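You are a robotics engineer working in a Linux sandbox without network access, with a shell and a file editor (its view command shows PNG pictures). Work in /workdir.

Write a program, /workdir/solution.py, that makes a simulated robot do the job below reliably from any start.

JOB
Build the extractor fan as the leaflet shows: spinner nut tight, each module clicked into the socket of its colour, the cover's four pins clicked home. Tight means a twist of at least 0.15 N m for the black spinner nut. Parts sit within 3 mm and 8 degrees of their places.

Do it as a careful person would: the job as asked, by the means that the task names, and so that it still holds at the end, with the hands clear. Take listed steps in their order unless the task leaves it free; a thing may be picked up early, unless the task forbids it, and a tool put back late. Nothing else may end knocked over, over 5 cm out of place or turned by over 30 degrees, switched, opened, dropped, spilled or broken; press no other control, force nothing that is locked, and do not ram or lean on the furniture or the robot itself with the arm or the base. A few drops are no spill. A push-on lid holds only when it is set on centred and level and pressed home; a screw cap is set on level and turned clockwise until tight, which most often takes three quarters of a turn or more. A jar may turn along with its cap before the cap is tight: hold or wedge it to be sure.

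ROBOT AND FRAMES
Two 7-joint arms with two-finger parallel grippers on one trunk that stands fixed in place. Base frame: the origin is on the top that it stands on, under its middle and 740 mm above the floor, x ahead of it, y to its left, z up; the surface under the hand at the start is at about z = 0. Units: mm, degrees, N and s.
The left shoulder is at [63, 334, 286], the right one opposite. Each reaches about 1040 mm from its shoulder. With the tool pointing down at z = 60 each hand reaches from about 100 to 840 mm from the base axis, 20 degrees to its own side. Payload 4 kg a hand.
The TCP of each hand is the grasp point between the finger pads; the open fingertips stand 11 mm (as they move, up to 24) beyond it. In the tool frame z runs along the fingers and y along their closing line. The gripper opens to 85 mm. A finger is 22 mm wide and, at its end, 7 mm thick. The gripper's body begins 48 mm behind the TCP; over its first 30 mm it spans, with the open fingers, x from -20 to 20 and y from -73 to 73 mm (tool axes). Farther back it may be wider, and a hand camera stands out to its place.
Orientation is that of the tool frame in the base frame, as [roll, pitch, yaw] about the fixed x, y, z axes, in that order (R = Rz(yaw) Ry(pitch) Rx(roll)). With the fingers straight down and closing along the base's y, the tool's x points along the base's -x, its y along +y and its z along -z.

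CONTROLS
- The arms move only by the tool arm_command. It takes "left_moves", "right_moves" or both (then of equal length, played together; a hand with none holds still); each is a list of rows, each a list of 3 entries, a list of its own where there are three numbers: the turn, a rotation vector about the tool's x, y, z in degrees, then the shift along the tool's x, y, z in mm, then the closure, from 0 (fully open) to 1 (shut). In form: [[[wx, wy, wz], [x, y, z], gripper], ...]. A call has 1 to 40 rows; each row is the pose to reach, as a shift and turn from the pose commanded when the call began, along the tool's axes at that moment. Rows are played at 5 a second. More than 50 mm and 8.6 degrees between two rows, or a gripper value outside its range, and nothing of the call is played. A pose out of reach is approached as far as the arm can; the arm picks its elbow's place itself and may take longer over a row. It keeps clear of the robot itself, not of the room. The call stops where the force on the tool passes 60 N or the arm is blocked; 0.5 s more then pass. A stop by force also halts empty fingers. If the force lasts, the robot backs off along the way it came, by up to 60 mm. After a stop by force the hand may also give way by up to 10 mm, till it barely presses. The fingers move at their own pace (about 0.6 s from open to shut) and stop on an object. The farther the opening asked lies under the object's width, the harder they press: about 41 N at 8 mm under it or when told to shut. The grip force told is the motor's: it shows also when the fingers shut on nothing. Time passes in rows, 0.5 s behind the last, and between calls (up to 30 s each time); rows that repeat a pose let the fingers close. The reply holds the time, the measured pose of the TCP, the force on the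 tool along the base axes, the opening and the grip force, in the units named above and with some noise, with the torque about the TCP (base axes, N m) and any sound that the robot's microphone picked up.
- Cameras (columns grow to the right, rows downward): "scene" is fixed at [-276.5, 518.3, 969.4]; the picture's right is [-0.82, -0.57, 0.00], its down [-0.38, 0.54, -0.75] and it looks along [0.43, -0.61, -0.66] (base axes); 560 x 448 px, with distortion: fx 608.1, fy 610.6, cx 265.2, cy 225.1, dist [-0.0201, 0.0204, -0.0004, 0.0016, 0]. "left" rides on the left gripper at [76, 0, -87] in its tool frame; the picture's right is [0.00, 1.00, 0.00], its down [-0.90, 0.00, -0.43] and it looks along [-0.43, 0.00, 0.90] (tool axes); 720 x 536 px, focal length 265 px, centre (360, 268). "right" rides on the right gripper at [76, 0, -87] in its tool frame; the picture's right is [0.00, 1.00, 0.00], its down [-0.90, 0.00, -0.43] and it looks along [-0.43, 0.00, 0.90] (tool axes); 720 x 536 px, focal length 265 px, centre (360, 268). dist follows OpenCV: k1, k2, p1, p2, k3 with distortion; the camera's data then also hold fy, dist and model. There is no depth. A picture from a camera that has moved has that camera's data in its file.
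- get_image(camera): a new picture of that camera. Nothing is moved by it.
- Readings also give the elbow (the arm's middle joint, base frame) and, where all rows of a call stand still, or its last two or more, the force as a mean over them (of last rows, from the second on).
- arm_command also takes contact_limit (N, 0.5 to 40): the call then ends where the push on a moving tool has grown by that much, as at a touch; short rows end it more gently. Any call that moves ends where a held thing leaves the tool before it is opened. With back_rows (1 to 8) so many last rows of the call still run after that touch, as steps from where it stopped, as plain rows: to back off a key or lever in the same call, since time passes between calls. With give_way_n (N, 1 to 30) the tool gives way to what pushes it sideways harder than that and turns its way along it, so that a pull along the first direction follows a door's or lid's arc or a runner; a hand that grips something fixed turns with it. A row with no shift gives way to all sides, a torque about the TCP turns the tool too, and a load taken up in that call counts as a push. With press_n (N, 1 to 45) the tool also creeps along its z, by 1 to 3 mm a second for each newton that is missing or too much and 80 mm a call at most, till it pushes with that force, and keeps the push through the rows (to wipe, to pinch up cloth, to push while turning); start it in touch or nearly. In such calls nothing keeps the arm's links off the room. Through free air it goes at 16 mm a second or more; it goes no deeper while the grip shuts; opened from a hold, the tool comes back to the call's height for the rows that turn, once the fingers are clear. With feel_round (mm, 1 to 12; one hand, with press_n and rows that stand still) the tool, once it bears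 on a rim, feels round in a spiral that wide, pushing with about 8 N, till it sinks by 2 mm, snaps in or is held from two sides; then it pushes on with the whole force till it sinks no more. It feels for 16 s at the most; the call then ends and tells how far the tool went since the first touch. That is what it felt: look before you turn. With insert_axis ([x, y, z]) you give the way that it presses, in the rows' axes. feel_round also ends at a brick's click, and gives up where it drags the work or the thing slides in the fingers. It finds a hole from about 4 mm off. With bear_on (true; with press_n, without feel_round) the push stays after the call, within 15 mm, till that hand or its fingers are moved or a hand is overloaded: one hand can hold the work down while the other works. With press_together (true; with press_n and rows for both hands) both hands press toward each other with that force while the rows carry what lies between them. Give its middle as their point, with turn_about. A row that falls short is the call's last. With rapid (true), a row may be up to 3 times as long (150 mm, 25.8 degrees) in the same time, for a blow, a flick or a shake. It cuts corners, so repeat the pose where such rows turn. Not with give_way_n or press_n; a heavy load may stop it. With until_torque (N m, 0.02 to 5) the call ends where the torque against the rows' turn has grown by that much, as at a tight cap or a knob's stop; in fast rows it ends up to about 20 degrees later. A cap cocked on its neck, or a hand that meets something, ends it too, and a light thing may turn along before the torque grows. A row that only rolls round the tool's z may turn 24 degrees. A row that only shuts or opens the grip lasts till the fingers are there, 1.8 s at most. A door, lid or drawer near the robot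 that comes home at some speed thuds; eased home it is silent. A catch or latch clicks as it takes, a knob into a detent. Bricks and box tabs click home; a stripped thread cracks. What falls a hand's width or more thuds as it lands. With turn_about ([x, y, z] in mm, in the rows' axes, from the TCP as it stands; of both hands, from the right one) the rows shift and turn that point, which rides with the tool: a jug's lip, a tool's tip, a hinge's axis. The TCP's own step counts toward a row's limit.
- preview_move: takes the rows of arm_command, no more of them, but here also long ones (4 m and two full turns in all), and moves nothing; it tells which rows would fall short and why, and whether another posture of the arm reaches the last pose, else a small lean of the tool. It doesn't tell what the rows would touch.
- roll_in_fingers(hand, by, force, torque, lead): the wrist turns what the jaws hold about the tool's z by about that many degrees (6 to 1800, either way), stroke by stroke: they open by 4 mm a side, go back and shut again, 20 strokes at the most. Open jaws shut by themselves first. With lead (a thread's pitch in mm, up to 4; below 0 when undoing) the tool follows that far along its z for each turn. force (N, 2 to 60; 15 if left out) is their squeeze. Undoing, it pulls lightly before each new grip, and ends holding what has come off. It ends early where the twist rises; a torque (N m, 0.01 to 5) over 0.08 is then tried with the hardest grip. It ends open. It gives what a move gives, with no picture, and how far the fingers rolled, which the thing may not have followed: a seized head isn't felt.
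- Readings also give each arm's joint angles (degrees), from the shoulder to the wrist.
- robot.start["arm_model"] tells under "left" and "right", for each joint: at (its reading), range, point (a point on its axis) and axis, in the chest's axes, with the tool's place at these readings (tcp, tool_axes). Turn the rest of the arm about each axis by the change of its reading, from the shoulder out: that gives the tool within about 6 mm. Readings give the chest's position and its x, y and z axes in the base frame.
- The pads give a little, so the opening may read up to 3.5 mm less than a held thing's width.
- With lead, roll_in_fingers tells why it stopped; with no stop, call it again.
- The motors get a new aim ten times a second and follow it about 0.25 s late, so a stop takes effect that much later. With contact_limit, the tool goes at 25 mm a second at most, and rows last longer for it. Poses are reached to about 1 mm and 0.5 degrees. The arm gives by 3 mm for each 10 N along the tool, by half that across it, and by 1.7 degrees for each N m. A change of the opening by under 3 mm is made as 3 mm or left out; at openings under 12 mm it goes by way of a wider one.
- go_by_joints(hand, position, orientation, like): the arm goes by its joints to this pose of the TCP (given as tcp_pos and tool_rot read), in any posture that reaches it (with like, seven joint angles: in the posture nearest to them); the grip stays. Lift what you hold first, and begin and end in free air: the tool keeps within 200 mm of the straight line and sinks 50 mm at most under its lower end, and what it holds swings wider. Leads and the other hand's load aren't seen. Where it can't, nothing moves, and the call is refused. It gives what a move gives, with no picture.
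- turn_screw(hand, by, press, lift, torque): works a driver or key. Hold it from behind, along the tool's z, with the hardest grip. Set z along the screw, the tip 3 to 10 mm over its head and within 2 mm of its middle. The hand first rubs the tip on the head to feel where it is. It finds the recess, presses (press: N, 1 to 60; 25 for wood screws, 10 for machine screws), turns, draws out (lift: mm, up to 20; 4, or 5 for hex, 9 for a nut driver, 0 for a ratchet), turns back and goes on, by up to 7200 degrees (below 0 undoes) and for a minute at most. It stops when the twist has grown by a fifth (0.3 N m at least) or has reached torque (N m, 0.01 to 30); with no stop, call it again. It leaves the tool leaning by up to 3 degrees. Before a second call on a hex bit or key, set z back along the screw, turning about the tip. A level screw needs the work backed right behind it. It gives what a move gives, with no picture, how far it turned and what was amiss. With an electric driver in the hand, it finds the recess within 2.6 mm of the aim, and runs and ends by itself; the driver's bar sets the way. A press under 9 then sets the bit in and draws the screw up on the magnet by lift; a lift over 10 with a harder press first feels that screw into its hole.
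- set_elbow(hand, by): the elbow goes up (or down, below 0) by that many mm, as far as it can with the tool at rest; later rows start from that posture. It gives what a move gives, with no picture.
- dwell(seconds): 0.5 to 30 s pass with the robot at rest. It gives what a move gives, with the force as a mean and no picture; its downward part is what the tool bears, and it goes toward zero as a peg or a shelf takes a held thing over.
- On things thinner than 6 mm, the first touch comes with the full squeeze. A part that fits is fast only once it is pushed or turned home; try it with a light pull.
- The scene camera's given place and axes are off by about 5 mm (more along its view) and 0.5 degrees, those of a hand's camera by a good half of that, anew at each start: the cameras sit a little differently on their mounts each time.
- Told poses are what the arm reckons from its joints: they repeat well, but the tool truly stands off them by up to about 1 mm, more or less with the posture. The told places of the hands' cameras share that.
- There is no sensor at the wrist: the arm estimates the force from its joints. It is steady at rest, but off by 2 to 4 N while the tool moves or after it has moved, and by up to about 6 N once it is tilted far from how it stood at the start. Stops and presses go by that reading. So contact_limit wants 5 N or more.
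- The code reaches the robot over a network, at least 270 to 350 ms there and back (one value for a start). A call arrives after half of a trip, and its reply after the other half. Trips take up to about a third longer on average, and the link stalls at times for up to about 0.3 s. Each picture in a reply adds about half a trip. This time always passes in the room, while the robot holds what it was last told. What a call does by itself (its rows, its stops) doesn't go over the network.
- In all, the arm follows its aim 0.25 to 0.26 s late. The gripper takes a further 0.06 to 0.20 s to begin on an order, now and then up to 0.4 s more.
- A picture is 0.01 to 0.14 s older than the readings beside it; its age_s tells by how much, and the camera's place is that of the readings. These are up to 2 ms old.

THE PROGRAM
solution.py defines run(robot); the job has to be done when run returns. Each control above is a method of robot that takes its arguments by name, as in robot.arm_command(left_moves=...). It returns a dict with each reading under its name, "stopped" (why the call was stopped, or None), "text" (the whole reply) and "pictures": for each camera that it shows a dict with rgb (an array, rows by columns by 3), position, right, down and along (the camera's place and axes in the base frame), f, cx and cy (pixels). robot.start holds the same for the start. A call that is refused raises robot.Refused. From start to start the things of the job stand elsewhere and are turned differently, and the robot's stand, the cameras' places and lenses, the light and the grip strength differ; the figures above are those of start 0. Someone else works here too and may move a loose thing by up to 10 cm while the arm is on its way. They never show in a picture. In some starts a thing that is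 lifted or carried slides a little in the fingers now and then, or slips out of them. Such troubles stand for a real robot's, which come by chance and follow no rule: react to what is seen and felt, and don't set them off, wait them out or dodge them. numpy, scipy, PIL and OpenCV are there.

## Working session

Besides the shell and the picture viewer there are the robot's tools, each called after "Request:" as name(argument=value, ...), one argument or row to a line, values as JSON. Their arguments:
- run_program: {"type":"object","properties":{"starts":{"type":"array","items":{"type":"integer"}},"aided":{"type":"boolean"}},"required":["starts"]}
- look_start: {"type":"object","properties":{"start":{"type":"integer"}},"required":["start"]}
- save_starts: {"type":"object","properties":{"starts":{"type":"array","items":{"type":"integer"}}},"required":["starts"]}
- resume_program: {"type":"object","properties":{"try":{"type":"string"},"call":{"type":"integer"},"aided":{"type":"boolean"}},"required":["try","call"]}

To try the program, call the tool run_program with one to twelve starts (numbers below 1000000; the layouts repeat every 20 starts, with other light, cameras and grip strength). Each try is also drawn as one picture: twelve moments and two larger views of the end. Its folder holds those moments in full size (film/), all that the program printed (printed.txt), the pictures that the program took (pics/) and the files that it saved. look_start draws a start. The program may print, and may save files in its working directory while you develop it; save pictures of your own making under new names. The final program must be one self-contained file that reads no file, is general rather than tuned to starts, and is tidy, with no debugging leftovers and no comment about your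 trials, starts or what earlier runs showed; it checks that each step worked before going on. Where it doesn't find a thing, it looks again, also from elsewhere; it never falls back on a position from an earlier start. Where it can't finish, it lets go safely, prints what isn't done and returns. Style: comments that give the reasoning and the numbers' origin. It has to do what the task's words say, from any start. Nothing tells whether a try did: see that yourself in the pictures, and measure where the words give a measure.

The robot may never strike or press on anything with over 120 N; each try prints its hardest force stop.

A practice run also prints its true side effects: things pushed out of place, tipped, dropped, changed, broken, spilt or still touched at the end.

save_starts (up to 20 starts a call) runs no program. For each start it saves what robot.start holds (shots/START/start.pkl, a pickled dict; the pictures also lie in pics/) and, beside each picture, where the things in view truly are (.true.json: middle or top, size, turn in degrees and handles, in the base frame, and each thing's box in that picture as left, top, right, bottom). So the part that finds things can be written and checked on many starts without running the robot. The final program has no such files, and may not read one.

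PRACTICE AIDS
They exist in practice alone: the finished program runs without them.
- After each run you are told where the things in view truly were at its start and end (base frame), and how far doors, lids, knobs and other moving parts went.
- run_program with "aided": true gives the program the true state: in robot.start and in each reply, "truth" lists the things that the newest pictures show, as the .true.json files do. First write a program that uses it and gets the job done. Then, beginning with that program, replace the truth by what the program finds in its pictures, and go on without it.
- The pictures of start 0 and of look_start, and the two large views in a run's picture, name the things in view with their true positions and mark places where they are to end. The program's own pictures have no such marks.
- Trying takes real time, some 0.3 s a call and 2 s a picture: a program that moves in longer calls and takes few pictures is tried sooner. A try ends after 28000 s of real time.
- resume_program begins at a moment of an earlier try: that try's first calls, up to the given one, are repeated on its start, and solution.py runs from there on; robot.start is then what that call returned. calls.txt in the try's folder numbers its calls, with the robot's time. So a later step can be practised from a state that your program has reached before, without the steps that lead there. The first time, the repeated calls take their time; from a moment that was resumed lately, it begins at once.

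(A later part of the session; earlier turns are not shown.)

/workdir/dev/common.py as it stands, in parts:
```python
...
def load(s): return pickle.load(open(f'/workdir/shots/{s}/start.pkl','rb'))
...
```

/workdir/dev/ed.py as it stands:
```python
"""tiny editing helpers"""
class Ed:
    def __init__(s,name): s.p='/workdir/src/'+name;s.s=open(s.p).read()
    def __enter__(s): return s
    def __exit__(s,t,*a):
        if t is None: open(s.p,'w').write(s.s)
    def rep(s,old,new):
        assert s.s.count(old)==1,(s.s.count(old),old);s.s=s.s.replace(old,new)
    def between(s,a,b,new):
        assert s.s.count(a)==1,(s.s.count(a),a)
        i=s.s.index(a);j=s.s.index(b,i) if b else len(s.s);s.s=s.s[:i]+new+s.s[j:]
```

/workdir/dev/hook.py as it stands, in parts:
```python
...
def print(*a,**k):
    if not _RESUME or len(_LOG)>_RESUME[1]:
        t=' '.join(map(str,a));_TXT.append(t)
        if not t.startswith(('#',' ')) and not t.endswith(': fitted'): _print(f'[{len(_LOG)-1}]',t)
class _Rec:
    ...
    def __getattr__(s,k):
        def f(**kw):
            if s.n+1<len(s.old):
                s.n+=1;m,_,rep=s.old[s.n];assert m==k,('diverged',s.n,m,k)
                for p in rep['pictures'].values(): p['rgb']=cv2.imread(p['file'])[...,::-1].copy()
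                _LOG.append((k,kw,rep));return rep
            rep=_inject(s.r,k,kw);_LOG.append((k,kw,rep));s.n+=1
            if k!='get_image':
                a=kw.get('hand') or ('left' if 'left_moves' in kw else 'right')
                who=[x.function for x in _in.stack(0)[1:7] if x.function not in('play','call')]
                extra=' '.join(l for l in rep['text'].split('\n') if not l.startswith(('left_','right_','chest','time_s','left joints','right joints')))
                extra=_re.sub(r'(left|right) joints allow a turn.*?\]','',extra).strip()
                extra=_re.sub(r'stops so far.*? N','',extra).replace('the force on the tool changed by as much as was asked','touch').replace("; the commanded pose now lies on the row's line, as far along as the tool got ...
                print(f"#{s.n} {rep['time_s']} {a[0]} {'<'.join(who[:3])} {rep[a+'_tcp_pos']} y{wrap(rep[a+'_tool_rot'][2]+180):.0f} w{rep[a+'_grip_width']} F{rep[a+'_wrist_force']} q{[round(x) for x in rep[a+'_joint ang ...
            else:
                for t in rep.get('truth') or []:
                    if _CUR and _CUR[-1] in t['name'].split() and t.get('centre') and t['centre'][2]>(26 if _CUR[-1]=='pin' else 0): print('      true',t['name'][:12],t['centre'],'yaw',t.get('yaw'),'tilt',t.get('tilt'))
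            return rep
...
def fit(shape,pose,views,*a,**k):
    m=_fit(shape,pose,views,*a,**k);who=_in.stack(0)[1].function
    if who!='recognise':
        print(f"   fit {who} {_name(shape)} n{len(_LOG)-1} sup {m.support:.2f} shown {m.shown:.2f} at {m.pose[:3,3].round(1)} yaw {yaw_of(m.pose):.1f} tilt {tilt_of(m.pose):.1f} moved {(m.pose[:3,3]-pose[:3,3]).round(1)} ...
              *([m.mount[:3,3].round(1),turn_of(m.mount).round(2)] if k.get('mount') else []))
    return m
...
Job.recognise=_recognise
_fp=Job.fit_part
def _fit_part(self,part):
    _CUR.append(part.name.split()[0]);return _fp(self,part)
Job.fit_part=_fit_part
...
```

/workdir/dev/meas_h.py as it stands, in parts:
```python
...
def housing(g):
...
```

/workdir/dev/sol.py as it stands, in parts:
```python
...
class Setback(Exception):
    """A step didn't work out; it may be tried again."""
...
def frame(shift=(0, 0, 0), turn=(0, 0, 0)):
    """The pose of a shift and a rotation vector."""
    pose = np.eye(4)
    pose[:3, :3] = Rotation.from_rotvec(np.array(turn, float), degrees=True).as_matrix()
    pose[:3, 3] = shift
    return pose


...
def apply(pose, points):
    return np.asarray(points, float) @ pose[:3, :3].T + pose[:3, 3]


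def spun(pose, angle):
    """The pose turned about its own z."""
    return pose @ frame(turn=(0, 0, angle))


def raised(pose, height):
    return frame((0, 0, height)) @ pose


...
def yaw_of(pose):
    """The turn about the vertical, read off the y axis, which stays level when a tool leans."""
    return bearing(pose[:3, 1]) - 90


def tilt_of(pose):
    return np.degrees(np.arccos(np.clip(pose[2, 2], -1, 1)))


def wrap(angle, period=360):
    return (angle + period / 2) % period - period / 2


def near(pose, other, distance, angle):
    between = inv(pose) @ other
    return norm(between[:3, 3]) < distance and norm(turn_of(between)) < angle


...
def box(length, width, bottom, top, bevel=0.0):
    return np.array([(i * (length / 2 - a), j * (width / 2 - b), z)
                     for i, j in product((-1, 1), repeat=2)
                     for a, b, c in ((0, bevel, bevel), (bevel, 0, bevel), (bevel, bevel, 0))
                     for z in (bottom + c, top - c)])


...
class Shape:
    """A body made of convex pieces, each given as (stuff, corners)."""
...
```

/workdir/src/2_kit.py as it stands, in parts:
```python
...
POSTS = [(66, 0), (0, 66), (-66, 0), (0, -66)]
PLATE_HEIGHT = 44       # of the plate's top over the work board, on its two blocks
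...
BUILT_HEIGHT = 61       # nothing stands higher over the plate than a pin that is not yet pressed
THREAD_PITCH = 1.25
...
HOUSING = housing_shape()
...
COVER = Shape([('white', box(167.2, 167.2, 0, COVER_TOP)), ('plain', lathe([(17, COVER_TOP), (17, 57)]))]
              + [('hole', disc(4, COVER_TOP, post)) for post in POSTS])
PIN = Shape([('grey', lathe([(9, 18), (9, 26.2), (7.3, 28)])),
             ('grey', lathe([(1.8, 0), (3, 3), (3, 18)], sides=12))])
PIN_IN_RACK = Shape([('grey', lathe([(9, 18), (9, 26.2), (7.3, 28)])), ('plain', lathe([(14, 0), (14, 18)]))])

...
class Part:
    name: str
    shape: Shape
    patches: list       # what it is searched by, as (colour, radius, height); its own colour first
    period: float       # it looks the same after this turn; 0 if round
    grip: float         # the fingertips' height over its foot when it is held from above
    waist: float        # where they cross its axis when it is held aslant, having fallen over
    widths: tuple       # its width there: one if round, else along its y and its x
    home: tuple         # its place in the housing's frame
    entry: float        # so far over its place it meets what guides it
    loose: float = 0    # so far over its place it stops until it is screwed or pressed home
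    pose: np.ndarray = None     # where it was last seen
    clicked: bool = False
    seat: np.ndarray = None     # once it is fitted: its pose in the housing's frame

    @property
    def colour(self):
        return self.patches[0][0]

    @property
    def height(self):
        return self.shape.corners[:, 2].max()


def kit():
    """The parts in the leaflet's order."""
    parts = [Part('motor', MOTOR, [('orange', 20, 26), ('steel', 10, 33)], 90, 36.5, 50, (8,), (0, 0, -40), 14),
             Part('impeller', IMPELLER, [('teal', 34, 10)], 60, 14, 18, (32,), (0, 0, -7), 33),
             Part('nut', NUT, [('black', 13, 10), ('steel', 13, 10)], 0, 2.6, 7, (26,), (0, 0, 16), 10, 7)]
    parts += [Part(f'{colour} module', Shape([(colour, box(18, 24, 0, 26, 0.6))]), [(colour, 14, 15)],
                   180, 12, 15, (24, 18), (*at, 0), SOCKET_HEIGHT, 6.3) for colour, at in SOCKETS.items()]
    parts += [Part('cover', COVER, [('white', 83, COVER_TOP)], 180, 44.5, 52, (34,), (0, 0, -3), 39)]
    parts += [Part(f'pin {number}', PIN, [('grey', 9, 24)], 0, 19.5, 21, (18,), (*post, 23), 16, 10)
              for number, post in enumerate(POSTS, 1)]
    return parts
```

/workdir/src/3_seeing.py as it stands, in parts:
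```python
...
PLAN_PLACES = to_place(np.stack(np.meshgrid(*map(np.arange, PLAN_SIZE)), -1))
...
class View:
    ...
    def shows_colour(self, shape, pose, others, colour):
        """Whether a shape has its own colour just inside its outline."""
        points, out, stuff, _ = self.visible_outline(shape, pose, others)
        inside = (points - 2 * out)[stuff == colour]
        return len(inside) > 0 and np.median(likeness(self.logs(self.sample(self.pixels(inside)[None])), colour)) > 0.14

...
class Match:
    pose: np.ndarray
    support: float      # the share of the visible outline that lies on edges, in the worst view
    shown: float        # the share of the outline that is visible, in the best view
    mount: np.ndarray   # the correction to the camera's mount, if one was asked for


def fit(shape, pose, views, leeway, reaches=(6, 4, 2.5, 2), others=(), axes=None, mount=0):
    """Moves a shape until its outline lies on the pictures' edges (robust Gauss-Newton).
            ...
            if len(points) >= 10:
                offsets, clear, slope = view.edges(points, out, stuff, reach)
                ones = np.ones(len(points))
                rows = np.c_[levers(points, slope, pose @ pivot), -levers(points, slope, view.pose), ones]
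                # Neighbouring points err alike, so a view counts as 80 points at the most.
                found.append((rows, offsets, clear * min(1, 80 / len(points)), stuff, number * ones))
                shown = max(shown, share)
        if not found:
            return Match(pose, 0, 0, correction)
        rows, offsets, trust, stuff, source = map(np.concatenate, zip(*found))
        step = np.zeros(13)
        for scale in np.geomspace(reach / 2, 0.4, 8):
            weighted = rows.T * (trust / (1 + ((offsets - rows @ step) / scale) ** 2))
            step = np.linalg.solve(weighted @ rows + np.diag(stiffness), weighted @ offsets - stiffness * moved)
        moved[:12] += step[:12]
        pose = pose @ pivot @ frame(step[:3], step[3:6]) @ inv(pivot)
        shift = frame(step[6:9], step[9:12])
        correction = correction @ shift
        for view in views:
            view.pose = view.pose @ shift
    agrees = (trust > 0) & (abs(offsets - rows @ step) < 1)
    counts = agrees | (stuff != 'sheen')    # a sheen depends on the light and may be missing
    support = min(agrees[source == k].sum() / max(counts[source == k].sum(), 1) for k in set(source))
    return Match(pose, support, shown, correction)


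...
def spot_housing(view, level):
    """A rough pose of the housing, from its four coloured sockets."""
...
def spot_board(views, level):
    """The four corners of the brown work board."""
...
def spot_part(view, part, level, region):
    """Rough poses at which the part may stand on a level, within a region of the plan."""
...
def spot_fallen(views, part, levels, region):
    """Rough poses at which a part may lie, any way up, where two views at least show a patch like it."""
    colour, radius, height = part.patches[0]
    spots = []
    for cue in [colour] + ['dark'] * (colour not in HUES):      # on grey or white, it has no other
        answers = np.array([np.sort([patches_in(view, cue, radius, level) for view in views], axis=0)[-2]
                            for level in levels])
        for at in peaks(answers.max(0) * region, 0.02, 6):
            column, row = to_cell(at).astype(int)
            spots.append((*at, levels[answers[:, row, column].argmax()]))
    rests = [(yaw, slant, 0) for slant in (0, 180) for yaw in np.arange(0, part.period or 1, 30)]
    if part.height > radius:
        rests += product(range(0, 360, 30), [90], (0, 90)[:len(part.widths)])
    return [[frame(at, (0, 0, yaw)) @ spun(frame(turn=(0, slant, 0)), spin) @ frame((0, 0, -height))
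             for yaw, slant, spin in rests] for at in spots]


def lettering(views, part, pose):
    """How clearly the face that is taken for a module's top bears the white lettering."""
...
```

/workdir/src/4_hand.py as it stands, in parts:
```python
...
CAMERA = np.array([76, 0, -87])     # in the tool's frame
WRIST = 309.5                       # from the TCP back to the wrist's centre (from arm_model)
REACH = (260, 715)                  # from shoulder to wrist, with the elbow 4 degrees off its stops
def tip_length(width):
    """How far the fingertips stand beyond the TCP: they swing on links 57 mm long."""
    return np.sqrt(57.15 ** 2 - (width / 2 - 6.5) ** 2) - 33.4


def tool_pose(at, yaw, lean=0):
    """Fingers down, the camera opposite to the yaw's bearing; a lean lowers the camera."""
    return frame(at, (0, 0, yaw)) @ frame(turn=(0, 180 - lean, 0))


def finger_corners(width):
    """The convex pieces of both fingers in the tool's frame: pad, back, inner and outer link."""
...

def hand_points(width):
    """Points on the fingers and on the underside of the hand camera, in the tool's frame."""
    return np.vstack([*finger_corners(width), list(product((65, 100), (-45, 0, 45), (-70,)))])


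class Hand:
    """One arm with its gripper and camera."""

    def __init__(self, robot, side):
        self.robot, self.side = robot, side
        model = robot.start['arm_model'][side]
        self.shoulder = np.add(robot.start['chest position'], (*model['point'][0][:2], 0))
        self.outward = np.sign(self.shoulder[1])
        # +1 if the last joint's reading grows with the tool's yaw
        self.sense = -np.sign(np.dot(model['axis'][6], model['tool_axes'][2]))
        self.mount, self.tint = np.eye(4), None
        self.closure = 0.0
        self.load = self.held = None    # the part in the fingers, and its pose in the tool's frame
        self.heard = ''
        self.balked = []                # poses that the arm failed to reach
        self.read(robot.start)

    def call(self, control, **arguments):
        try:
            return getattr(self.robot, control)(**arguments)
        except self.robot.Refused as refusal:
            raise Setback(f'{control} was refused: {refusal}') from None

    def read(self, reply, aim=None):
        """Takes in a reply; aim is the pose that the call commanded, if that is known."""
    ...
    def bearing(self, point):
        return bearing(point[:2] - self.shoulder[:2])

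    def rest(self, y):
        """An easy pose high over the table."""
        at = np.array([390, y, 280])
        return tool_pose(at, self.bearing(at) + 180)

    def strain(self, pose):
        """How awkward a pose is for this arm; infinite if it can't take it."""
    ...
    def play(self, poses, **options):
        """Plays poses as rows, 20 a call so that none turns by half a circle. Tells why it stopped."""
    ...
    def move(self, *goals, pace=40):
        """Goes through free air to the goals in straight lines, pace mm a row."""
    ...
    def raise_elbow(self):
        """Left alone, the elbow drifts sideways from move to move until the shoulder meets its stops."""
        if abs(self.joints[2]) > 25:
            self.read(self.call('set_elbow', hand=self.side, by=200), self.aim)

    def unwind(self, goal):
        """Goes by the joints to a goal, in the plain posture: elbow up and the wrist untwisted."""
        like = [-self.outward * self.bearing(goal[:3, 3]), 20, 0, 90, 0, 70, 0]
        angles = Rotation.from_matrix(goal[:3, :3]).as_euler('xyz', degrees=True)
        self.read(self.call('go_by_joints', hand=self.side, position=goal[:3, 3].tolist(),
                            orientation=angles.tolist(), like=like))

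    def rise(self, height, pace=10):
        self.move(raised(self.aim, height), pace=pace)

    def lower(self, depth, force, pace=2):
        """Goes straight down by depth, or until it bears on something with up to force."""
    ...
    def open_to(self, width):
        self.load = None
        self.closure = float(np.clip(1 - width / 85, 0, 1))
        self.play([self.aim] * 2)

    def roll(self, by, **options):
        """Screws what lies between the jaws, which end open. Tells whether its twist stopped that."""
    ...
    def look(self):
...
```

```bash
cd /workdir && cat > src/5_job.py <<'E'
# -------------------------------------------------------------------------------------- the job

GOOD = 0.6      # a thing counts as seen when this share of its outline lies on edges
TOUCH = 7       # N: the lightest push that stands out from the arm's own reading error
SPARE = 14      # the fingers open this much wider than what they go round
ATTEMPTS = 9    # for each part
SIDES = [(180, 25), (90, 25), (270, 25), (180, -35)]    # slanting views from all round: bearing, lean


def outside(corners, points):
    """How far each point lies outside the outline round some corners (below 0 inside)."""
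    sides = ConvexHull(corners).equations
    return (points[..., :2] @ sides[:, :2].T + sides[:, 2]).max(-1)


class Scene:
    """What is known of the table, and the looking that it takes."""

    def __init__(self, robot):
        self.hands = [Hand(robot, 'left'), Hand(robot, 'right')]
        self.parts = kit()
        self.motor, self.impeller, self.nut, *_, self.cover = self.parts[:-len(POSTS)]
        self.housing = self.rack = None     # their poses
        self.board = None                   # its corners
        self.level = 9.0                    # the board's top; measured once the housing is found

    # ---- what stands where

    def things(self, but=None):
        """All that is known to stand about, as (shape, pose)."""
        things = [(HOUSING, self.housing), (RACK, self.rack)]
        for part in self.parts:
            carrier = next((hand for hand in self.hands if hand.load is part), None)
            if part is but:
                continue
            if carrier:
                things.append((part.shape, carrier.pose @ carrier.held))
            else:
                things.append((part.shape, part.pose if part.seat is None else self.housing @ part.seat))
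        return [(shape, pose) for shape, pose in things if pose is not None]

    def over_ground(self, points):
        """The points' heights over the board or, beside it, the table."""
        return points[:, 2] - np.where(outside(self.board, points) < 0, self.level, 0)

    def room(self, pose, width, but=None):
        """The gap that a hand has to all around it when it comes down to a pose."""
        points = apply(pose, hand_points(width))
        # The table is free from the board to the arms. What stands on the other sides isn't looked
        # at; it is taken to rise as steeply as the leaflet does.
        free = np.vstack([self.board, [(self.hands[0].shoulder[0], y) for y in self.board[:, 1]]])
        gaps = [(points[:, 2] / 2 + 16 - outside(free, points)).min(),
                self.over_ground(apply(pose, BODY)).min()]
        points = np.vstack([points + (0, 0, up) for up in (0, 15, 30)])
        return min(gaps + [shape.gap(apply(inv(where), points)) for shape, where in self.things(but)
                           if norm(where[:2, 3] - pose[:2, 3]) < 300])

    def place(self, part):
        """Where a part belongs. The shaft stands where the part before sits, within its play."""
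        below = {self.impeller: self.motor, self.nut: self.impeller}.get(part)
        at = apply(below.seat, (0, 0, below.height))[:2] if below else part.home[:2]
        return self.housing @ frame((*at, part.home[2]))

    def misfit(self, part):
        """How far a part is from its place: sideways, upward, and in degrees."""
        off = inv(self.place(part)) @ part.pose
        turn = abs(wrap(yaw_of(off), part.period)) if part.period else 0
        return norm(off[:2, 3]), off[2, 3], max(turn, tilt_of(off))

    def free_spot(self, part):
        """The place on the board with the most room round it."""
        places = PLAN_PLACES[::10, ::10].reshape(-1, 2)
        places = places[outside(self.board, places) < -40]
        others = [(shape, inv(pose)) for shape, pose in self.things(but=part)]
        return max(places, key=lambda at: min([-outside(self.board, at)] + [
            shape.gap(apply(back, [(*at, self.level + 10)])) for shape, back in others]))

    # ---- getting about

    def other(self, hand):
        return self.hands[hand is self.hands[0]]

    def make_way(self, hand, point):
        """Takes a hand off to its own side of a point; the robot doesn't keep the two hands apart."""
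        if hand.outward * (hand.pose[1, 3] - point[1]) < 330:
            y = np.clip(point[1] + hand.outward * 410, hand.shoulder[1] - 500, hand.shoulder[1] + 500)
            self.travel(hand, hand.rest(y), alone=False)

    def travel(self, hand, goal, alone=True):
        """Takes a hand up, over everything and down to a goal; the other makes way first."""
        if alone:
            self.make_way(self.other(hand), min((goal[:3, 3], apply(goal, (0, 0, -WRIST))),
                                                key=lambda point: hand.outward * point[1]))
        lowest = hand_points(hand.width)
        if hand.load:
            lowest = np.vstack([lowest, apply(hand.held, hand.load.shape.corners)])
        clear = self.level + PLATE_HEIGHT + BUILT_HEIGHT + 10
        up, over = (raised(pose, max(0, clear - apply(pose, lowest)[:, 2].min())) for pose in (hand.pose, goal))
        if near(up, over, 6, 6):
            hand.move(goal, pace=25)
            return
        hand.raise_elbow()
        if not hand.load:
            hand.move(up, over, goal, pace=45)
            return
        hand.move(up, over, pace=25)
        if over[2, 3] > goal[2, 3] + 1 and hand.lower(over[2, 3] - goal[2, 3], 12, pace=5):
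            raise Setback(f'the {hand.load.name} met something on its way down')

    def look_at(self, target, distance, hand=None, around=180, lean=0, only=False):
        """A view of a point from about the given side and lean, by the given hand if it can."""
        # The camera's axis slants back toward the fingers; along this ray the point shows above them.
        ray = np.array([-np.sin(np.radians(9)), 0, np.cos(np.radians(9))])
        target, ways = np.asarray(target, float), []
        for one, turn, extra, farther in product([hand] if only else self.hands, range(-90, 91, 30),
                                                 range(-30, 31, 10), (1, 1.2)):
            pose = tool_pose(target, one.bearing(target) + around + turn, np.clip(lean + extra, -45, 40))
            pose = pose @ frame(-farther * distance * ray - CAMERA)
            reluctance = 5 * (one is not hand) if hand else norm(one.pose[:2, 3] - target[:2]) / 250
            ways.append((one.strain(pose) + abs(turn) / 25 + abs(extra) / 7 + 10 * farther + reluctance,
                         one, pose))
        for cost, one, pose in sorted(ways, key=lambda way: way[0]):
            if cost < np.inf and (self.board is None or self.room(pose, 60) > 5):
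                self.travel(one, pose)
                return one.look()
        raise Setback(f'no hand can look at {target.round()}')

    # ---- finding the housing

    def track(self, *views, leeway=5):
        """Updates the housing's pose, for it slides a little whenever it is worked on."""
        shape, within = (HOUSING, np.eye(4)) if self.cover.seat is None else (COVER, self.cover.seat)
        others = [thing for thing in self.things() if thing[0] not in (shape, HOUSING)]
        match = fit(shape, self.housing @ within, views, (leeway, leeway, 1, 0, 0, 4),
                    (2 * leeway, 1.2 * leeway, 0.6 * leeway, 2), others)
        if match.support < GOOD:
            raise Setback('the housing is not where it was')
        self.housing = match.pose @ inv(within)

    def find_housing(self):
        """Searches the table in front of both arms."""
        for around, y in product((180, 110), (-200, 100, -450)):
            view = self.look_at((300, y, 0), 400, around=around)
            guess = spot_housing(view, self.level + PLATE_HEIGHT)
            if guess is not None:
                match = fit(HOUSING, guess, [view], (8, 8, 4, 0, 0, 5), (8, 5, 3, 2))
                if match.support > GOOD:
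                    self.housing = match.pose
                    return
        raise Setback('the housing was not found')

    def calibrate(self, hand):
        """Finds how the camera sits on its mount: seen from all sides, the housing must agree."""
        views = [self.look_at(self.housing[:3, 3], 200, hand, around, lean, only=True)
                 for around, lean in ((265, 0), (180, 25), (95, 0))]
        match = fit(HOUSING, self.housing, views, (8, 8, 5, 0, 0, 4), (10, 6, 4, 3, 2, 2),
                    mount=(3, 3, 5, 0.4, 0.4, 0.4))
        if match.support < GOOD:
            raise Setback(f'the {hand.side} camera could not be calibrated')
        hand.mount, self.housing = hand.mount @ match.mount, match.pose
        self.level = self.housing[2, 3] - PLATE_HEIGHT

    def survey(self):
        """Finds the housing and the board, calibrates both cameras and notes where the parts are."""
        self.find_housing()
        views = []
        for hand in self.hands:
            self.calibrate(hand)
            views.append(self.look_at(self.housing[:3, 3] + (0, hand.outward * 190, 0), 300, hand))
        self.board = spot_board(views, self.level)
        if self.board is None:
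            raise Setback('the board was not found')
        for view in views:
            self.note(view, self.parts)
        self.search(self.parts)
        row = [part.pose[:2, 3] for part in self.parts if part.shape is PIN and part.pose is not None]
        if len(row) == len(POSTS):      # the rack runs along the pins
            along = max((pin - row[0] for pin in row), key=norm)
            self.rack = frame((*np.mean(row, axis=0), self.level), (0, 0, bearing(along)))

    # ---- finding the parts

    def recognise(self, view, part, expected=None):
        """The part's pose if a view shows it standing on the board or in the rack, or None."""
        shape, level = (PIN_IN_RACK, self.level + 2) if part.shape is PIN else (part.shape, self.level)
        others = [thing for thing in self.things(but=part) if thing[0] is not RACK or shape is not PIN_IN_RACK]
        best, found = -np.inf, None
        for guess in spot_part(view, part, level, outside(self.board, PLAN_PLACES) < 10):
            if any(other.gap(apply(inv(where) @ guess, [part.middle])) < 3 for other, where in others):
                continue
            close = [thing for thing in others if norm(thing[1][:2, 3] - guess[:2, 3]) < 200]
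            match = fit(shape, guess, [view], (6, 6, 1, 0, 0, 15), (8, 6, 4, 2.5, 2), close)
            # The pins are all alike; the one meant is the nearest.
            score = match.support - (0 if expected is None else norm((guess - expected)[:2, 3]) / 100)
            if (match.shown > 0.6 and match.support > GOOD + 0.1 and score > best
                    and view.shows_colour(shape, match.pose, close, part.colour)):
                best, found = score, match.pose
        return found

    def make_out(self, views, part):
        """How sure it is that several views show the part, anywhere and any way up, and its pose."""
        others = self.things(but=part)
        region = outside(self.board, PLAN_PLACES) < 200
        guesses = [raised(self.place(part), up) for up in {0, part.loose, part.entry}]
        if part is self.cover:
            guesses += [guess for view, pose in product(views, [*guesses, frame((0, 0, self.level))])
                        for guess in spot_part(view, part, pose[2, 3], region)]
        else:
            guesses += spot_fallen(views, part, np.arange(6, self.level + PLATE_HEIGHT + BUILT_HEIGHT, 8), region)
        best, found = 0, None
        for guess in guesses:
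            middle = apply(guess, [part.middle])
            if any(other is part.shape and norm(apply(where, part.middle) - middle) < 14 for other, where in others):
                continue    # it is another pin
            close = [thing for thing in others if norm(thing[1][:2, 3] - guess[:2, 3]) < 170]
            match = fit(part.shape, guess, views, (5, 5, 5, 10, 10, 20), (9, 6, 3.5, 2), close, frame(middle[0]))
            corners, upright = apply(match.pose, part.shape.corners), tilt_of(match.pose) < 10
            # It must rest on something, and it can reach into another thing only where that has a hole.
            gaps = [other.gap(apply(inv(where), corners)) for other, where in close]
            gap = min([self.over_ground(corners).min()] + [max(gap, 0) if upright else gap for gap in gaps])
            score = match.overall * min(1, 0.5 + match.shown) - 0.04 * max(0, abs(gap) - 2) + 0.05 * upright
            if len(part.widths) > 1:    # a module; where no lettering shows, it stands on its head
                score += min(lettering(views, part, match.pose), 0.25) + 0.08 * (tilt_of(match.pose) > 150)
            if score > best and sum(view.shows_colour(part.shape, match.pose, close, part.colour)
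                                    for view in views) > 1:
                best, found = score, match.pose
        return best, found if best > GOOD else None

    def note(self, view, parts):
        for part in parts:
            if part.pose is None:
                part.pose = self.recognise(view, part)

    def search(self, parts):
        """Looks over the whole board for missing parts, stretch by stretch. Gives each stretch's views."""
        middle = self.board.mean(0)
        length = max(np.diff(self.board[:3], axis=0), key=norm)
        stretches = {share: [] for share in (-0.35, 0, 0.35)}
        for (around, lean), share in product(SIDES, stretches):
            if any(part.pose is None for part in parts):
                view = self.look_at((*(middle + share * length), self.level), 300, None, around, lean / 2)
                stretches[share].append(view)
                self.note(view, parts)
        return stretches.values()

    def sight(self, part):
        """Looks at a part from close by, for it may have been moved or have fallen. Gives the last view."""
        for _ in range(5):
            stretches = self.search([part])
            if part.pose is None:
                _, part.pose = max((self.make_out(views, part) for views in stretches), key=lambda seen: seen[0])
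                part.upset = True
            if part.pose is None:
                break
            expected = apply(part.pose, part.middle)
            if part.upset:
                expected[2] = min(expected[2], self.level + 20 + PLATE_HEIGHT * (
                    norm(expected[:2] - self.housing[:2, 3]) < 110))
                views = [self.look_at(expected, 200, None, *side) for side in SIDES]
                _, part.pose = self.make_out(views, part)
            else:
                views = [self.look_at(apply(part.pose, (0, 0, part.height)), 215, self.best_grip(part)[0])]
                part.pose = self.recognise(views[0], part, part.pose)
            if part.pose is not None and norm((apply(part.pose, part.middle) - expected)[:2]) < 50:
                return views[-1]
        raise Setback(f'the {part.name} was not found')

    def inspect(self, hand, *parts):
        """Measures from two viewpoints how parts sit in their places."""
        top = apply(self.place(parts[0]), (0, 0, parts[0].height))
        at_hand = norm(hand.pose[:2, 3] - top[:2]) < 30
        views = [hand.look() if at_hand else self.look_at(top, 190, hand, around=240),
                 self.look_at(top, 190, hand, lean=15)]
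        if self.cover not in parts:
            self.track(*views)
        for part in parts:
            others = [] if part is self.cover else self.things(but=part)
            match = fit(part.shape, part.pose, views, (2, 2, 3, 2, 2, 8), (9, 6, 4, 2.5, 2), others)
            if match.support < GOOD - 0.1:
                raise Setback(f'the {part.name} is not seen in its place')
            part.pose = match.pose


class Job(Scene):
    """The handwork."""

    # ---- choosing a grip

    def ways_in(self, part, held):
        """The tool poses that put a held part in its place. It keeps its turn as far as it can."""
        place = self.place(part)
        if part.period:
            off = yaw_of(part.pose) - yaw_of(place)
            return [spun(place, off - wrap(off, part.period)) @ inv(held)]
        return [spun(place, yaw) @ inv(held) for yaw in range(0, 360, 15)]

    def ways_down(self, part, held, spot):
        """The tool poses that stand a held part on a spot of the board, or else lay it on its side."""
        lean = lean_against(held)
        if abs(lean) > 60 or part.shape is PIN:
            lean = np.clip(lean - np.copysign(90, lean), -55, 40)
        points = np.vstack([apply(held, part.shape.corners), *finger_corners(max(part.widths))])
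        poses = [tool_pose((*spot, 0), yaw, lean) for yaw in range(0, 360, 15)]
        return [raised(pose, self.level - apply(pose, points)[:, 2].min()) for pose in poses]

    def best_grip(self, part):
        """The hand, tool pose and width by which a part is best taken and brought on."""
        spot = self.free_spot(part) if part.fallen else None
        best = (np.inf, None)
        for (cost, pose, width), hand in product(grips(part), self.hands):
            held = inv(pose) @ part.pose
            cost += hand.strain(pose)
            if cost < best[0]:
                ways = self.ways_in(part, held) if part.goes_in(held) else self.ways_down(part, held, spot)
                cost += min(map(hand.strain, ways))
            if cost < best[0]:
                cost += max(0, 8 - self.room(pose, width + SPARE, but=part)) ** 2 / 4
            if cost < best[0]:
                best = (cost, (hand, pose, width))
        if best[1] is None:
            raise Setback(f'the {part.name} is out of reach')
        return best[1]

    def best_way(self, hand, ways, height=0):
        """Which of several tool poses suits the hand with its load best."""
        return np.argmin([hand.strain(pose) + max(0, 8 - self.room(raised(pose, height), hand.width + SPARE,
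                                                                   hand.load)) for pose in ways])

    # ---- taking and leaving

    def take(self, part, view):
        """Grips a part that a view has just shown, and lifts it. Gives the hand that holds it."""
        hand, grip, width = self.best_grip(part)
        self.make_way(self.other(hand), self.housing[:3, 3])
        within = inv(part.pose) @ grip
        hover = (apply(part.pose, part.shape.corners)[:, 2].max() + 15
                 - apply(grip, np.vstack(finger_corners(width)))[:, 2].min())
        hand.closure = 1 - (width + SPARE) / 85
        self.travel(hand, raised(grip, hover))
        views, others = [view, hand.look()], self.things(but=part)
        shape, axes = part.shape, frame(apply(part.pose, part.middle))
        if shape is PIN and not part.fallen:
            shape, others = PIN_IN_RACK, [thing for thing in others if thing[0] not in (RACK, COVER)]
        match = fit(shape, part.pose, views, (3, 3, 1, 0, 0, 5), others=others, axes=axes)
        if match.support < GOOD - 0.2 * part.upset:
            raise Setback(f'the {part.name} is no longer where it was seen')
        part.pose = fit(shape, match.pose, views[1:], (1, 1, 0, 0, 0, 2), (3, 2), others, axes).pose
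        grip = part.pose @ within
        hand.move(raised(grip, hover - 8), pace=6)
        hand.lower(hand.pose[2, 3] - grip[2, 3], TOUCH, pace=4)
        part.upset = True
        if hand.pose[2, 3] > grip[2, 3] + 3:
            hand.balked.append(grip)
            raise Setback(f'the fingers met something over the {part.name}')
        hand.open_to(0)
        if abs(hand.width - width) > 3.5:
            raise Setback(f'the fingers closed on {hand.width:.0f} mm, not on the {part.name}')
        hand.load, hand.held, hand.heard = part, inv(hand.pose) @ part.pose, ''
        hand.held[1, 3] = 0     # the jaws have centred it
        hand.rise(22, pace=6)
        return hand

    def let_go(self, hand):
        part = hand.load
        part.pose = hand.pose @ hand.held
        hand.open_to(hand.width + SPARE)
        hand.rise(part.height - part.grip + 22)

    def set_down(self, hand):
        """Sets the held part down: a pin in the hole that it came from, if any, else on a free spot."""
        part = hand.load
        ways = self.ways_down(part, hand.held, self.free_spot(part))
        if part.shape is PIN and not part.fallen:
            ways = [part.pose @ inv(hand.held)]
        self.travel(hand, raised(ways[self.best_way(hand, ways)], 22))
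        hand.lower(27, TOUCH)
        self.let_go(hand)

    # ---- setting a part in

    def check_load(self, hand, view):
        """Measures how the part lies in the fingers now: it may have slid or swung between the pads."""
        part, others = hand.load, self.things(but=hand.load)
        pads = hand.pose @ frame((0, 0, tip_length(hand.width) - 4))
        twist = 1 if len(part.widths) > 1 or part.fallen else 5
        guess = hand.pose @ hand.held
        steady = fit(part.shape, guess, [view], (0.7, 0.5, 0.4, 0, 0, twist), (3, 2), others, pads)
        slid = fit(part.shape, guess, [view], (3, 0.5, 3, 0.5, 5, twist), (14, 9, 6, 4, 2.5, 2), others, pads)
        # A part that stood upright was gripped just as planned, so a change needs strong evidence.
        match = slid if slid.support > steady.support + (0 if part.fallen else 0.12) else steady
        if match.support > GOOD:    # else, as with the black nut in shade, touch has to tell
            hand.held = inv(hand.pose) @ match.pose

    def set_in(self, hand):
        """Carries the held part to its place and lowers it until it rests there."""
        def goal(height):
            return raised(self.ways_in(part, hand.held)[way], height)

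        def height():
            return (inv(self.place(part)) @ hand.pose @ hand.held)[2, 3]

        part = hand.load
        way = self.best_way(hand, self.ways_in(part, hand.held), part.loose)
        self.travel(hand, goal(part.entry + 14))
        for aside in [(0, 0), (0, 0), (1, 0), (-1, 0), (0, 1), (0, -1)]:
            for over in (6, 3):
                view = hand.look()
                self.check_load(hand, view)
                if part is not self.cover:      # the cover hides the housing, which was measured just before
                    self.track(view)
                hand.move(frame((*aside, 0)) @ goal(part.entry + over), pace=6)
            hand.lower(height() - part.loose + 5, TOUCH)
            if part.loose + 2 < height() < (part.entry + part.loose) / 2:
                hand.lower(height() - part.loose + 10, 15)      # it is deep in its guide, but sticks
            if height() < part.loose + 2.5:
                return
            hand.rise(part.entry + 10 - height(), pace=6)
        raise Setback(f'the {part.name} does not go in')

    def press(self, part):
        """Presses a part home with shut fingertips, harder each time, until it has clicked."""
        def goal(yaw, lean):
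            # Pressed a little toward the middle, the housing can't tip off its blocks.
            top = apply(self.housing, (*np.multiply(part.home[:2], 0.98), part.home[2] + part.height))
            return tool_pose(top, yaw, lean) @ frame((0, 0, -tip_length(0)))

        def cost(hand, yaw, lean):
            return hand.strain(goal(yaw, lean)) + lean + norm(hand.pose[:2, 3] - self.housing[:2, 3]) / 400

        ways = product(self.hands, yaw_of(self.housing) + np.arange(0, 360, 90), (0, 5))
        hand, *posture = min(ways, key=lambda way: cost(*way))
        hand.closure, hand.heard = 1.0, ''
        self.travel(hand, raised(goal(*posture), part.loose + 15))
        self.track(hand.look())
        hand.move(raised(goal(*posture), part.loose + 4), pace=6)
        # One that has clicked in the fingers only needs seating.
        for force in (14,) if part.clicked else (22, 31, 40):
            # The arm gives by up to 0.6 mm for each newton.
            hand.lower(hand.pose[2, 3] - goal(*posture)[2, 3] + 0.7 * force, force)
            if part.clicked or 'snap' in hand.heard:
                break
        else:
            hand.play([hand.aim] * 10, press_n=45)
        part.clicked |= 'snap' in hand.heard
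        part.pose = self.place(part)
        hand.rise(25)
        return hand

    # ---- the nut

    def run_down(self, hand):
        """Screws the held nut nearly home; a tight one would take the loose housing along."""
        self.nut.pose = raised(self.place(self.nut), 1.3)
        hand.roll((self.nut.loose - 0.9) / THREAD_PITCH * 360)
        hand.open_to(44)
        hand.rise(45)

    def true_up(self, hand):
        """Turns the impeller back to how it was set in, if the work on the nut has turned it."""
        impeller = self.impeller
        turned = wrap(yaw_of(impeller.pose) - yaw_of(self.housing), impeller.period)
        if abs(turned) > 3:
            hub = apply(self.place(impeller), (0, 0, impeller.grip + tip_length(32)))
            hand.closure = 1 - 48 / 85
            self.travel(hand, raised(tool_pose(hub, hand.bearing(hub) + 180), 40))
            hand.lower(40, TOUCH, pace=4)
            hand.open_to(0)
            hand.move(spun(hand.aim, turned))       # the tool's z points down
            hand.open_to(48)
            hand.rise(45)

    def hold_housing(self, hand):
        """Grips a post from outside, leaning far over to leave the shaft to the other hand."""
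        def grip(post):
            inward = bearing(self.housing[:3, :3] @ (*np.negative(post), 0))
            return tool_pose(apply(self.housing, (*post, 24)), inward, 38) @ frame((0, 0, -12))

        post = min(POSTS, key=lambda at: abs(wrap(yaw_of(grip(at)) + 90 * hand.outward)))
        hand.closure = 1 - 36 / 85
        self.travel(hand, grip(post) @ frame((0, 0, -60)), alone=False)
        self.track(hand.look())
        hand.move(grip(post) @ frame((0, 0, -20)), pace=10)
        hand.move(grip(post), pace=6)
        hand.open_to(0)
        if abs(hand.width - 15) > 3.5:
            raise Setback('the post was not caught')

    def tighten(self):
        """Turns the nut tight, stroke by stroke, while the other hand holds the housing."""
        def grip(hand):
            # The strokes run from this yaw 70 degrees on, with the camera away from the holding hand.
            top = apply(self.place(nut), (0, 0, nut.grip + max(height, 1) + tip_length(26)))
            return tool_pose(top, 145 + 90 * hand.outward)

        nut, height = self.nut, 0
        hand = min(self.hands, key=lambda hand: hand.strain(grip(hand)))
        holder = self.other(hand)
        self.impeller.pose = self.housing @ self.impeller.seat
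        self.inspect(hand, nut, self.impeller)
        height = self.misfit(nut)[1]
        self.true_up(hand)
        hand.closure = 1 - 44 / 85
        self.travel(hand, raised(grip(hand), 70))
        self.hold_housing(holder)
        self.track(hand.look())
        hand.move(raised(grip(hand), 20), pace=10)
        tight = 0
        for _ in range(int((height + 3) / THREAD_PITCH * 360 / 70)):
            hand.move(grip(hand), pace=6)
            # 0.4 N m leaves a margin over the 0.15 asked for; a second stop shows that it holds.
            tight = tight + 1 if hand.roll(70, torque=0.4) else 0
            height -= THREAD_PITCH * 70 / 360
            if tight == 2:
                break
        nut.pose = self.place(nut)
        hand.open_to(44)
        hand.rise(45)
        self.withdraw(holder)
        self.make_way(holder, self.housing[:3, 3])
        if not tight:
            raise Setback('the nut did not come tight')
        return hand

    # ---- the whole

    def fit_part(self, part, afresh):
        """Fits a part. One that already rests in its place is only fastened, unless afresh."""
        if part is self.cover and not part.upset:
            self.track(self.look_at(self.housing[:3, 3], 200, self.hands[1]))
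        view = self.sight(part)
        aside, height, turn = self.misfit(part)
        fast = part.clicked or (part is self.nut and height < part.loose - 1.5)
        hand = self.hands[0]
        if aside > 3 or height > part.loose + 2.5 or turn > 8 or (afresh and not fast):
            hand = self.take(part, view)
            if not part.goes_in(hand.held):
                raise Setback(f'the {part.name} has to be turned over first')
            self.set_in(hand)
            if part is self.nut:
                self.run_down(hand)
            else:
                if part.loose and not part.fallen:
                    hand.lower(part.loose + 8, 15)      # well within what the fingers hold by friction
                part.clicked = part.loose > 0 and 'snap' in hand.heard
                self.let_go(hand)
        if part is self.nut:
            hand = self.tighten()
        elif part.loose:
            hand = self.press(part)
        if not part.clicked:
            self.inspect(hand, part)
            aside, height, turn = self.misfit(part)
            if np.hypot(aside, height) > 2.3 or turn > 6:   # a margin on the 3 mm and 8 degrees asked for
                raise Setback(f'the {part.name} sits {np.hypot(aside, height):.1f} mm and {turn:.0f} degrees off')
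        part.seat = inv(self.housing) @ part.pose
        if part is self.cover:      # from here on its holes stand for the posts
            part.seat = spun(frame(part.home), yaw_of(part.seat) - wrap(yaw_of(part.seat), 180))
            self.housing = part.pose @ inv(part.seat)

    def withdraw(self, hand):
        """Lets an empty hand out of whatever it has come against."""
        if hand.closure == 1 and hand.width > 3:
            hand.open_to(hand.width + 20)
        if hand.pose[2, 3] < self.level + PLATE_HEIGHT + BUILT_HEIGHT + 30:
            hand.move(hand.pose @ frame((0, 0, -60)), pace=10)

    def recover(self):
        """Frees both hands after a setback and makes sure of the housing."""
        for hand in self.hands:
            if hand.load:
                self.set_down(hand)
            else:
                self.withdraw(hand)
        for hand in self.hands:
            if abs(hand.joints[2]) > 65:
                self.make_way(self.other(hand), hand.pose[:3, 3])
                hand.unwind()
        cover = self.cover
        if cover.seat is None and cover.pose is not None and norm((cover.pose - self.housing)[:2, 3]) < 120:
            return      # it hides the housing
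        try:
            self.track(self.look_at(self.housing[:3, 3], 230), leeway=12)
        except Setback:
            self.find_housing()

    def persist(self, name, step):
        """Tries a step, which is told the attempt's number, until it works. Tells whether it did."""
        for attempt in range(ATTEMPTS):
            try:
                if attempt and self.board is not None:
                    self.recover()
                step(attempt)
                return True
            except Setback as setback:
                print(f'{name}: {setback}')
        return False

    def clear_hands(self, attempt):
        for hand in self.hands:
            if hand.load:
                self.set_down(hand)
            self.withdraw(hand)
        for hand in self.hands:
            self.make_way(hand, self.housing[:3, 3])

    def build(self):
        if self.persist('survey', lambda attempt: self.survey()):
            for part in self.parts:
                if not self.persist(part.name, lambda attempt: self.fit_part(part, attempt % 2 == 0)):
                    break
                print(f'{part.name}: fitted')
            self.persist('clearing the hands', self.clear_hands)
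        left = [part.name for part in self.parts if part.seat is None]
        print(f'Not fitted: {", ".join(left)}.' if left else 'The fan is built.')


def run(robot):
    Job(robot).build()
E
cd dev && python - <<'E'
from ed import Ed
with Ed('2_kit.py') as e:
    e.rep('''PIN_IN_RACK =''','''RACK = Shape([('plain', box(175, 26, 0, 19.7))])
PIN_IN_RACK =''')
    e.rep('''    clicked: bool = False
''','''    upset: bool = False         # it has been handled, so it needn't stand on the board any more
    clicked: bool = False
''')
    e.rep('''        return self.shape.corners[:, 2].max()
''','''        return self.shape.corners[:, 2].max()

    @property
    def middle(self):
        return 0, 0, self.patches[0][2]

    @property
    def fallen(self):
        return tilt_of(self.pose) > 25

    def goes_in(self, held):
        """Whether it can be set in as it is held. A pin can't be stood up first, so it goes in aslant."""
        return not self.fallen or (self.shape is PIN and abs(lean_against(held)) < 60)
''')
with Ed('3_seeing.py') as e:
    e.rep('''    shown: float ''','''    overall: float      # the same over all views
    shown: float ''')
    e.rep("return Match(pose, 0, 0, correction)","return Match(pose, 0, 0, 0, correction)")
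    e.rep("return Match(pose, support, shown, correction)","return Match(pose, support, agrees.sum() / max(counts.sum(), 1), shown, correction)")
    e.rep('''    return [[frame(at, (0, 0, yaw)) @ spun(frame(turn=(0, slant, 0)), spin) @ frame((0, 0, -height))
             for yaw, slant, spin in rests] for at in spots]''','''    return [frame(at, (0, 0, yaw)) @ spun(frame(turn=(0, slant, 0)), spin) @ frame((0, 0, -height))
            for at in spots for yaw, slant, spin in rests]''')
with Ed('4_hand.py') as e:
    e.between('def hand_points(','class Hand:','''def hand_points(width):
    """Points all over the fingers, and on the rest of the hand, in the tool's frame."""
    return np.vstack([BODY] + [(piece[:, None] + piece)[np.triu_indices(8)] / 2 for piece in finger_corners(width)])


def lean_against(held):
    """The tool's lean when what it holds is upright."""
    return np.degrees(np.arctan2(-held[0, 2], -held[2, 2]))


def grips(part):
    """The ways to hold a part across its axis with the closing line level: (cost, tool pose, width)."""
    round_part = len(part.widths) == 1
    first = bearing(part.pose[2]) if round_part and part.fallen else 0
    leans = (-50, -45, -35, 0, 35, 40) if part.fallen else (0, 10, 20, -10, 30, -20)
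    for lean, turn in product(leans, range(0, 360, 15 if round_part else 90)):
        side, width = spun(part.pose, first + turn), part.widths[turn // 90 % len(part.widths)]
        against = wrap(lean + np.degrees(np.arctan2(-side[2, 0], side[2, 2])))
        if abs(side[2, 1]) > 0.45:
            continue
        # A leaning finger dips with one corner; the part then sits 4 mm nearer to that corner.
        height = part.waist if part.fallen else part.grip + 7 * abs(np.sin(np.radians(against)))
        pose = side @ frame((0, 0, height), (0, 180 - against, 0)) @ frame((-4 * np.sign(lean), 0, -tip_length(width)))
        yield abs(against) / 3 + 30 * abs(side[2, 1]), pose, width


''')
    e.rep('''WRIST = 309.5 ''','''# Points on the underside of the camera, round the gripper's body and round the wrist.
BODY = np.array([*product((65, 100), (-45, 0, 45), [-70]), *product((-45, 45), (-45, 45), (-130, -200, -310))])
WRIST = 309.5 ''')
    e.between('    def unwind(','    def rise(','''    def unwind(self):
        """Goes up and to rest by the joints, into the plain posture with the elbow and wrist untwisted."""
        self.rise(max(0, 230 - self.pose[2, 3]), pace=25)
        goal = self.rest(self.pose[1, 3])
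        like = [-self.outward * self.bearing(goal[:3, 3]), 20, 0, 90, 0, 70, 0]
        angles = Rotation.from_matrix(goal[:3, :3]).as_euler('xyz', degrees=True)
        self.read(self.call('go_by_joints', hand=self.side, position=goal[:3, 3].tolist(),
                            orientation=angles.tolist(), like=like))

''')
E
python - <<'E'
p='/workdir/dev/hook.py';s=open(p).read()
s=s.replace("if who!='recognise':","if who not in('recognise','make_out'):")
s=s.replace("def _fit_part(self,part):\n    _CUR.append(part.name.split()[0]);return _fp(self,part)","def _fit_part(self,part,*a):\n    _CUR.append(part.name.split()[0]);return _fp(self,part,*a)")
s=s.replace("_fp=Job.fit_part","""_mo=Job.make_out
def _make_out(self,views,part):
    s,r=_mo(self,views,part)
    print(f"   made out {part.name} n{len(_LOG)-1} score {s:.2f}",*([] if r is None else [apply(r,(0,0,part.height/2)).round(1),f"tilt {tilt_of(r):.0f} axis {bearing(r[:3,2]):.0f}"]))
    return s,r
Job.make_out=_make_out
_fp=Job.fit_part""")
s=s.replace("t['centre'][2]>(26 if _CUR[-1]=='pin' else 0)","(_CUR[-1]!='pin' or t['centre'][2] not in(25,90))")
open(p,'w').write(s)
E
cd .. && dev/build.sh
```

```text
1459 solution.py
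```

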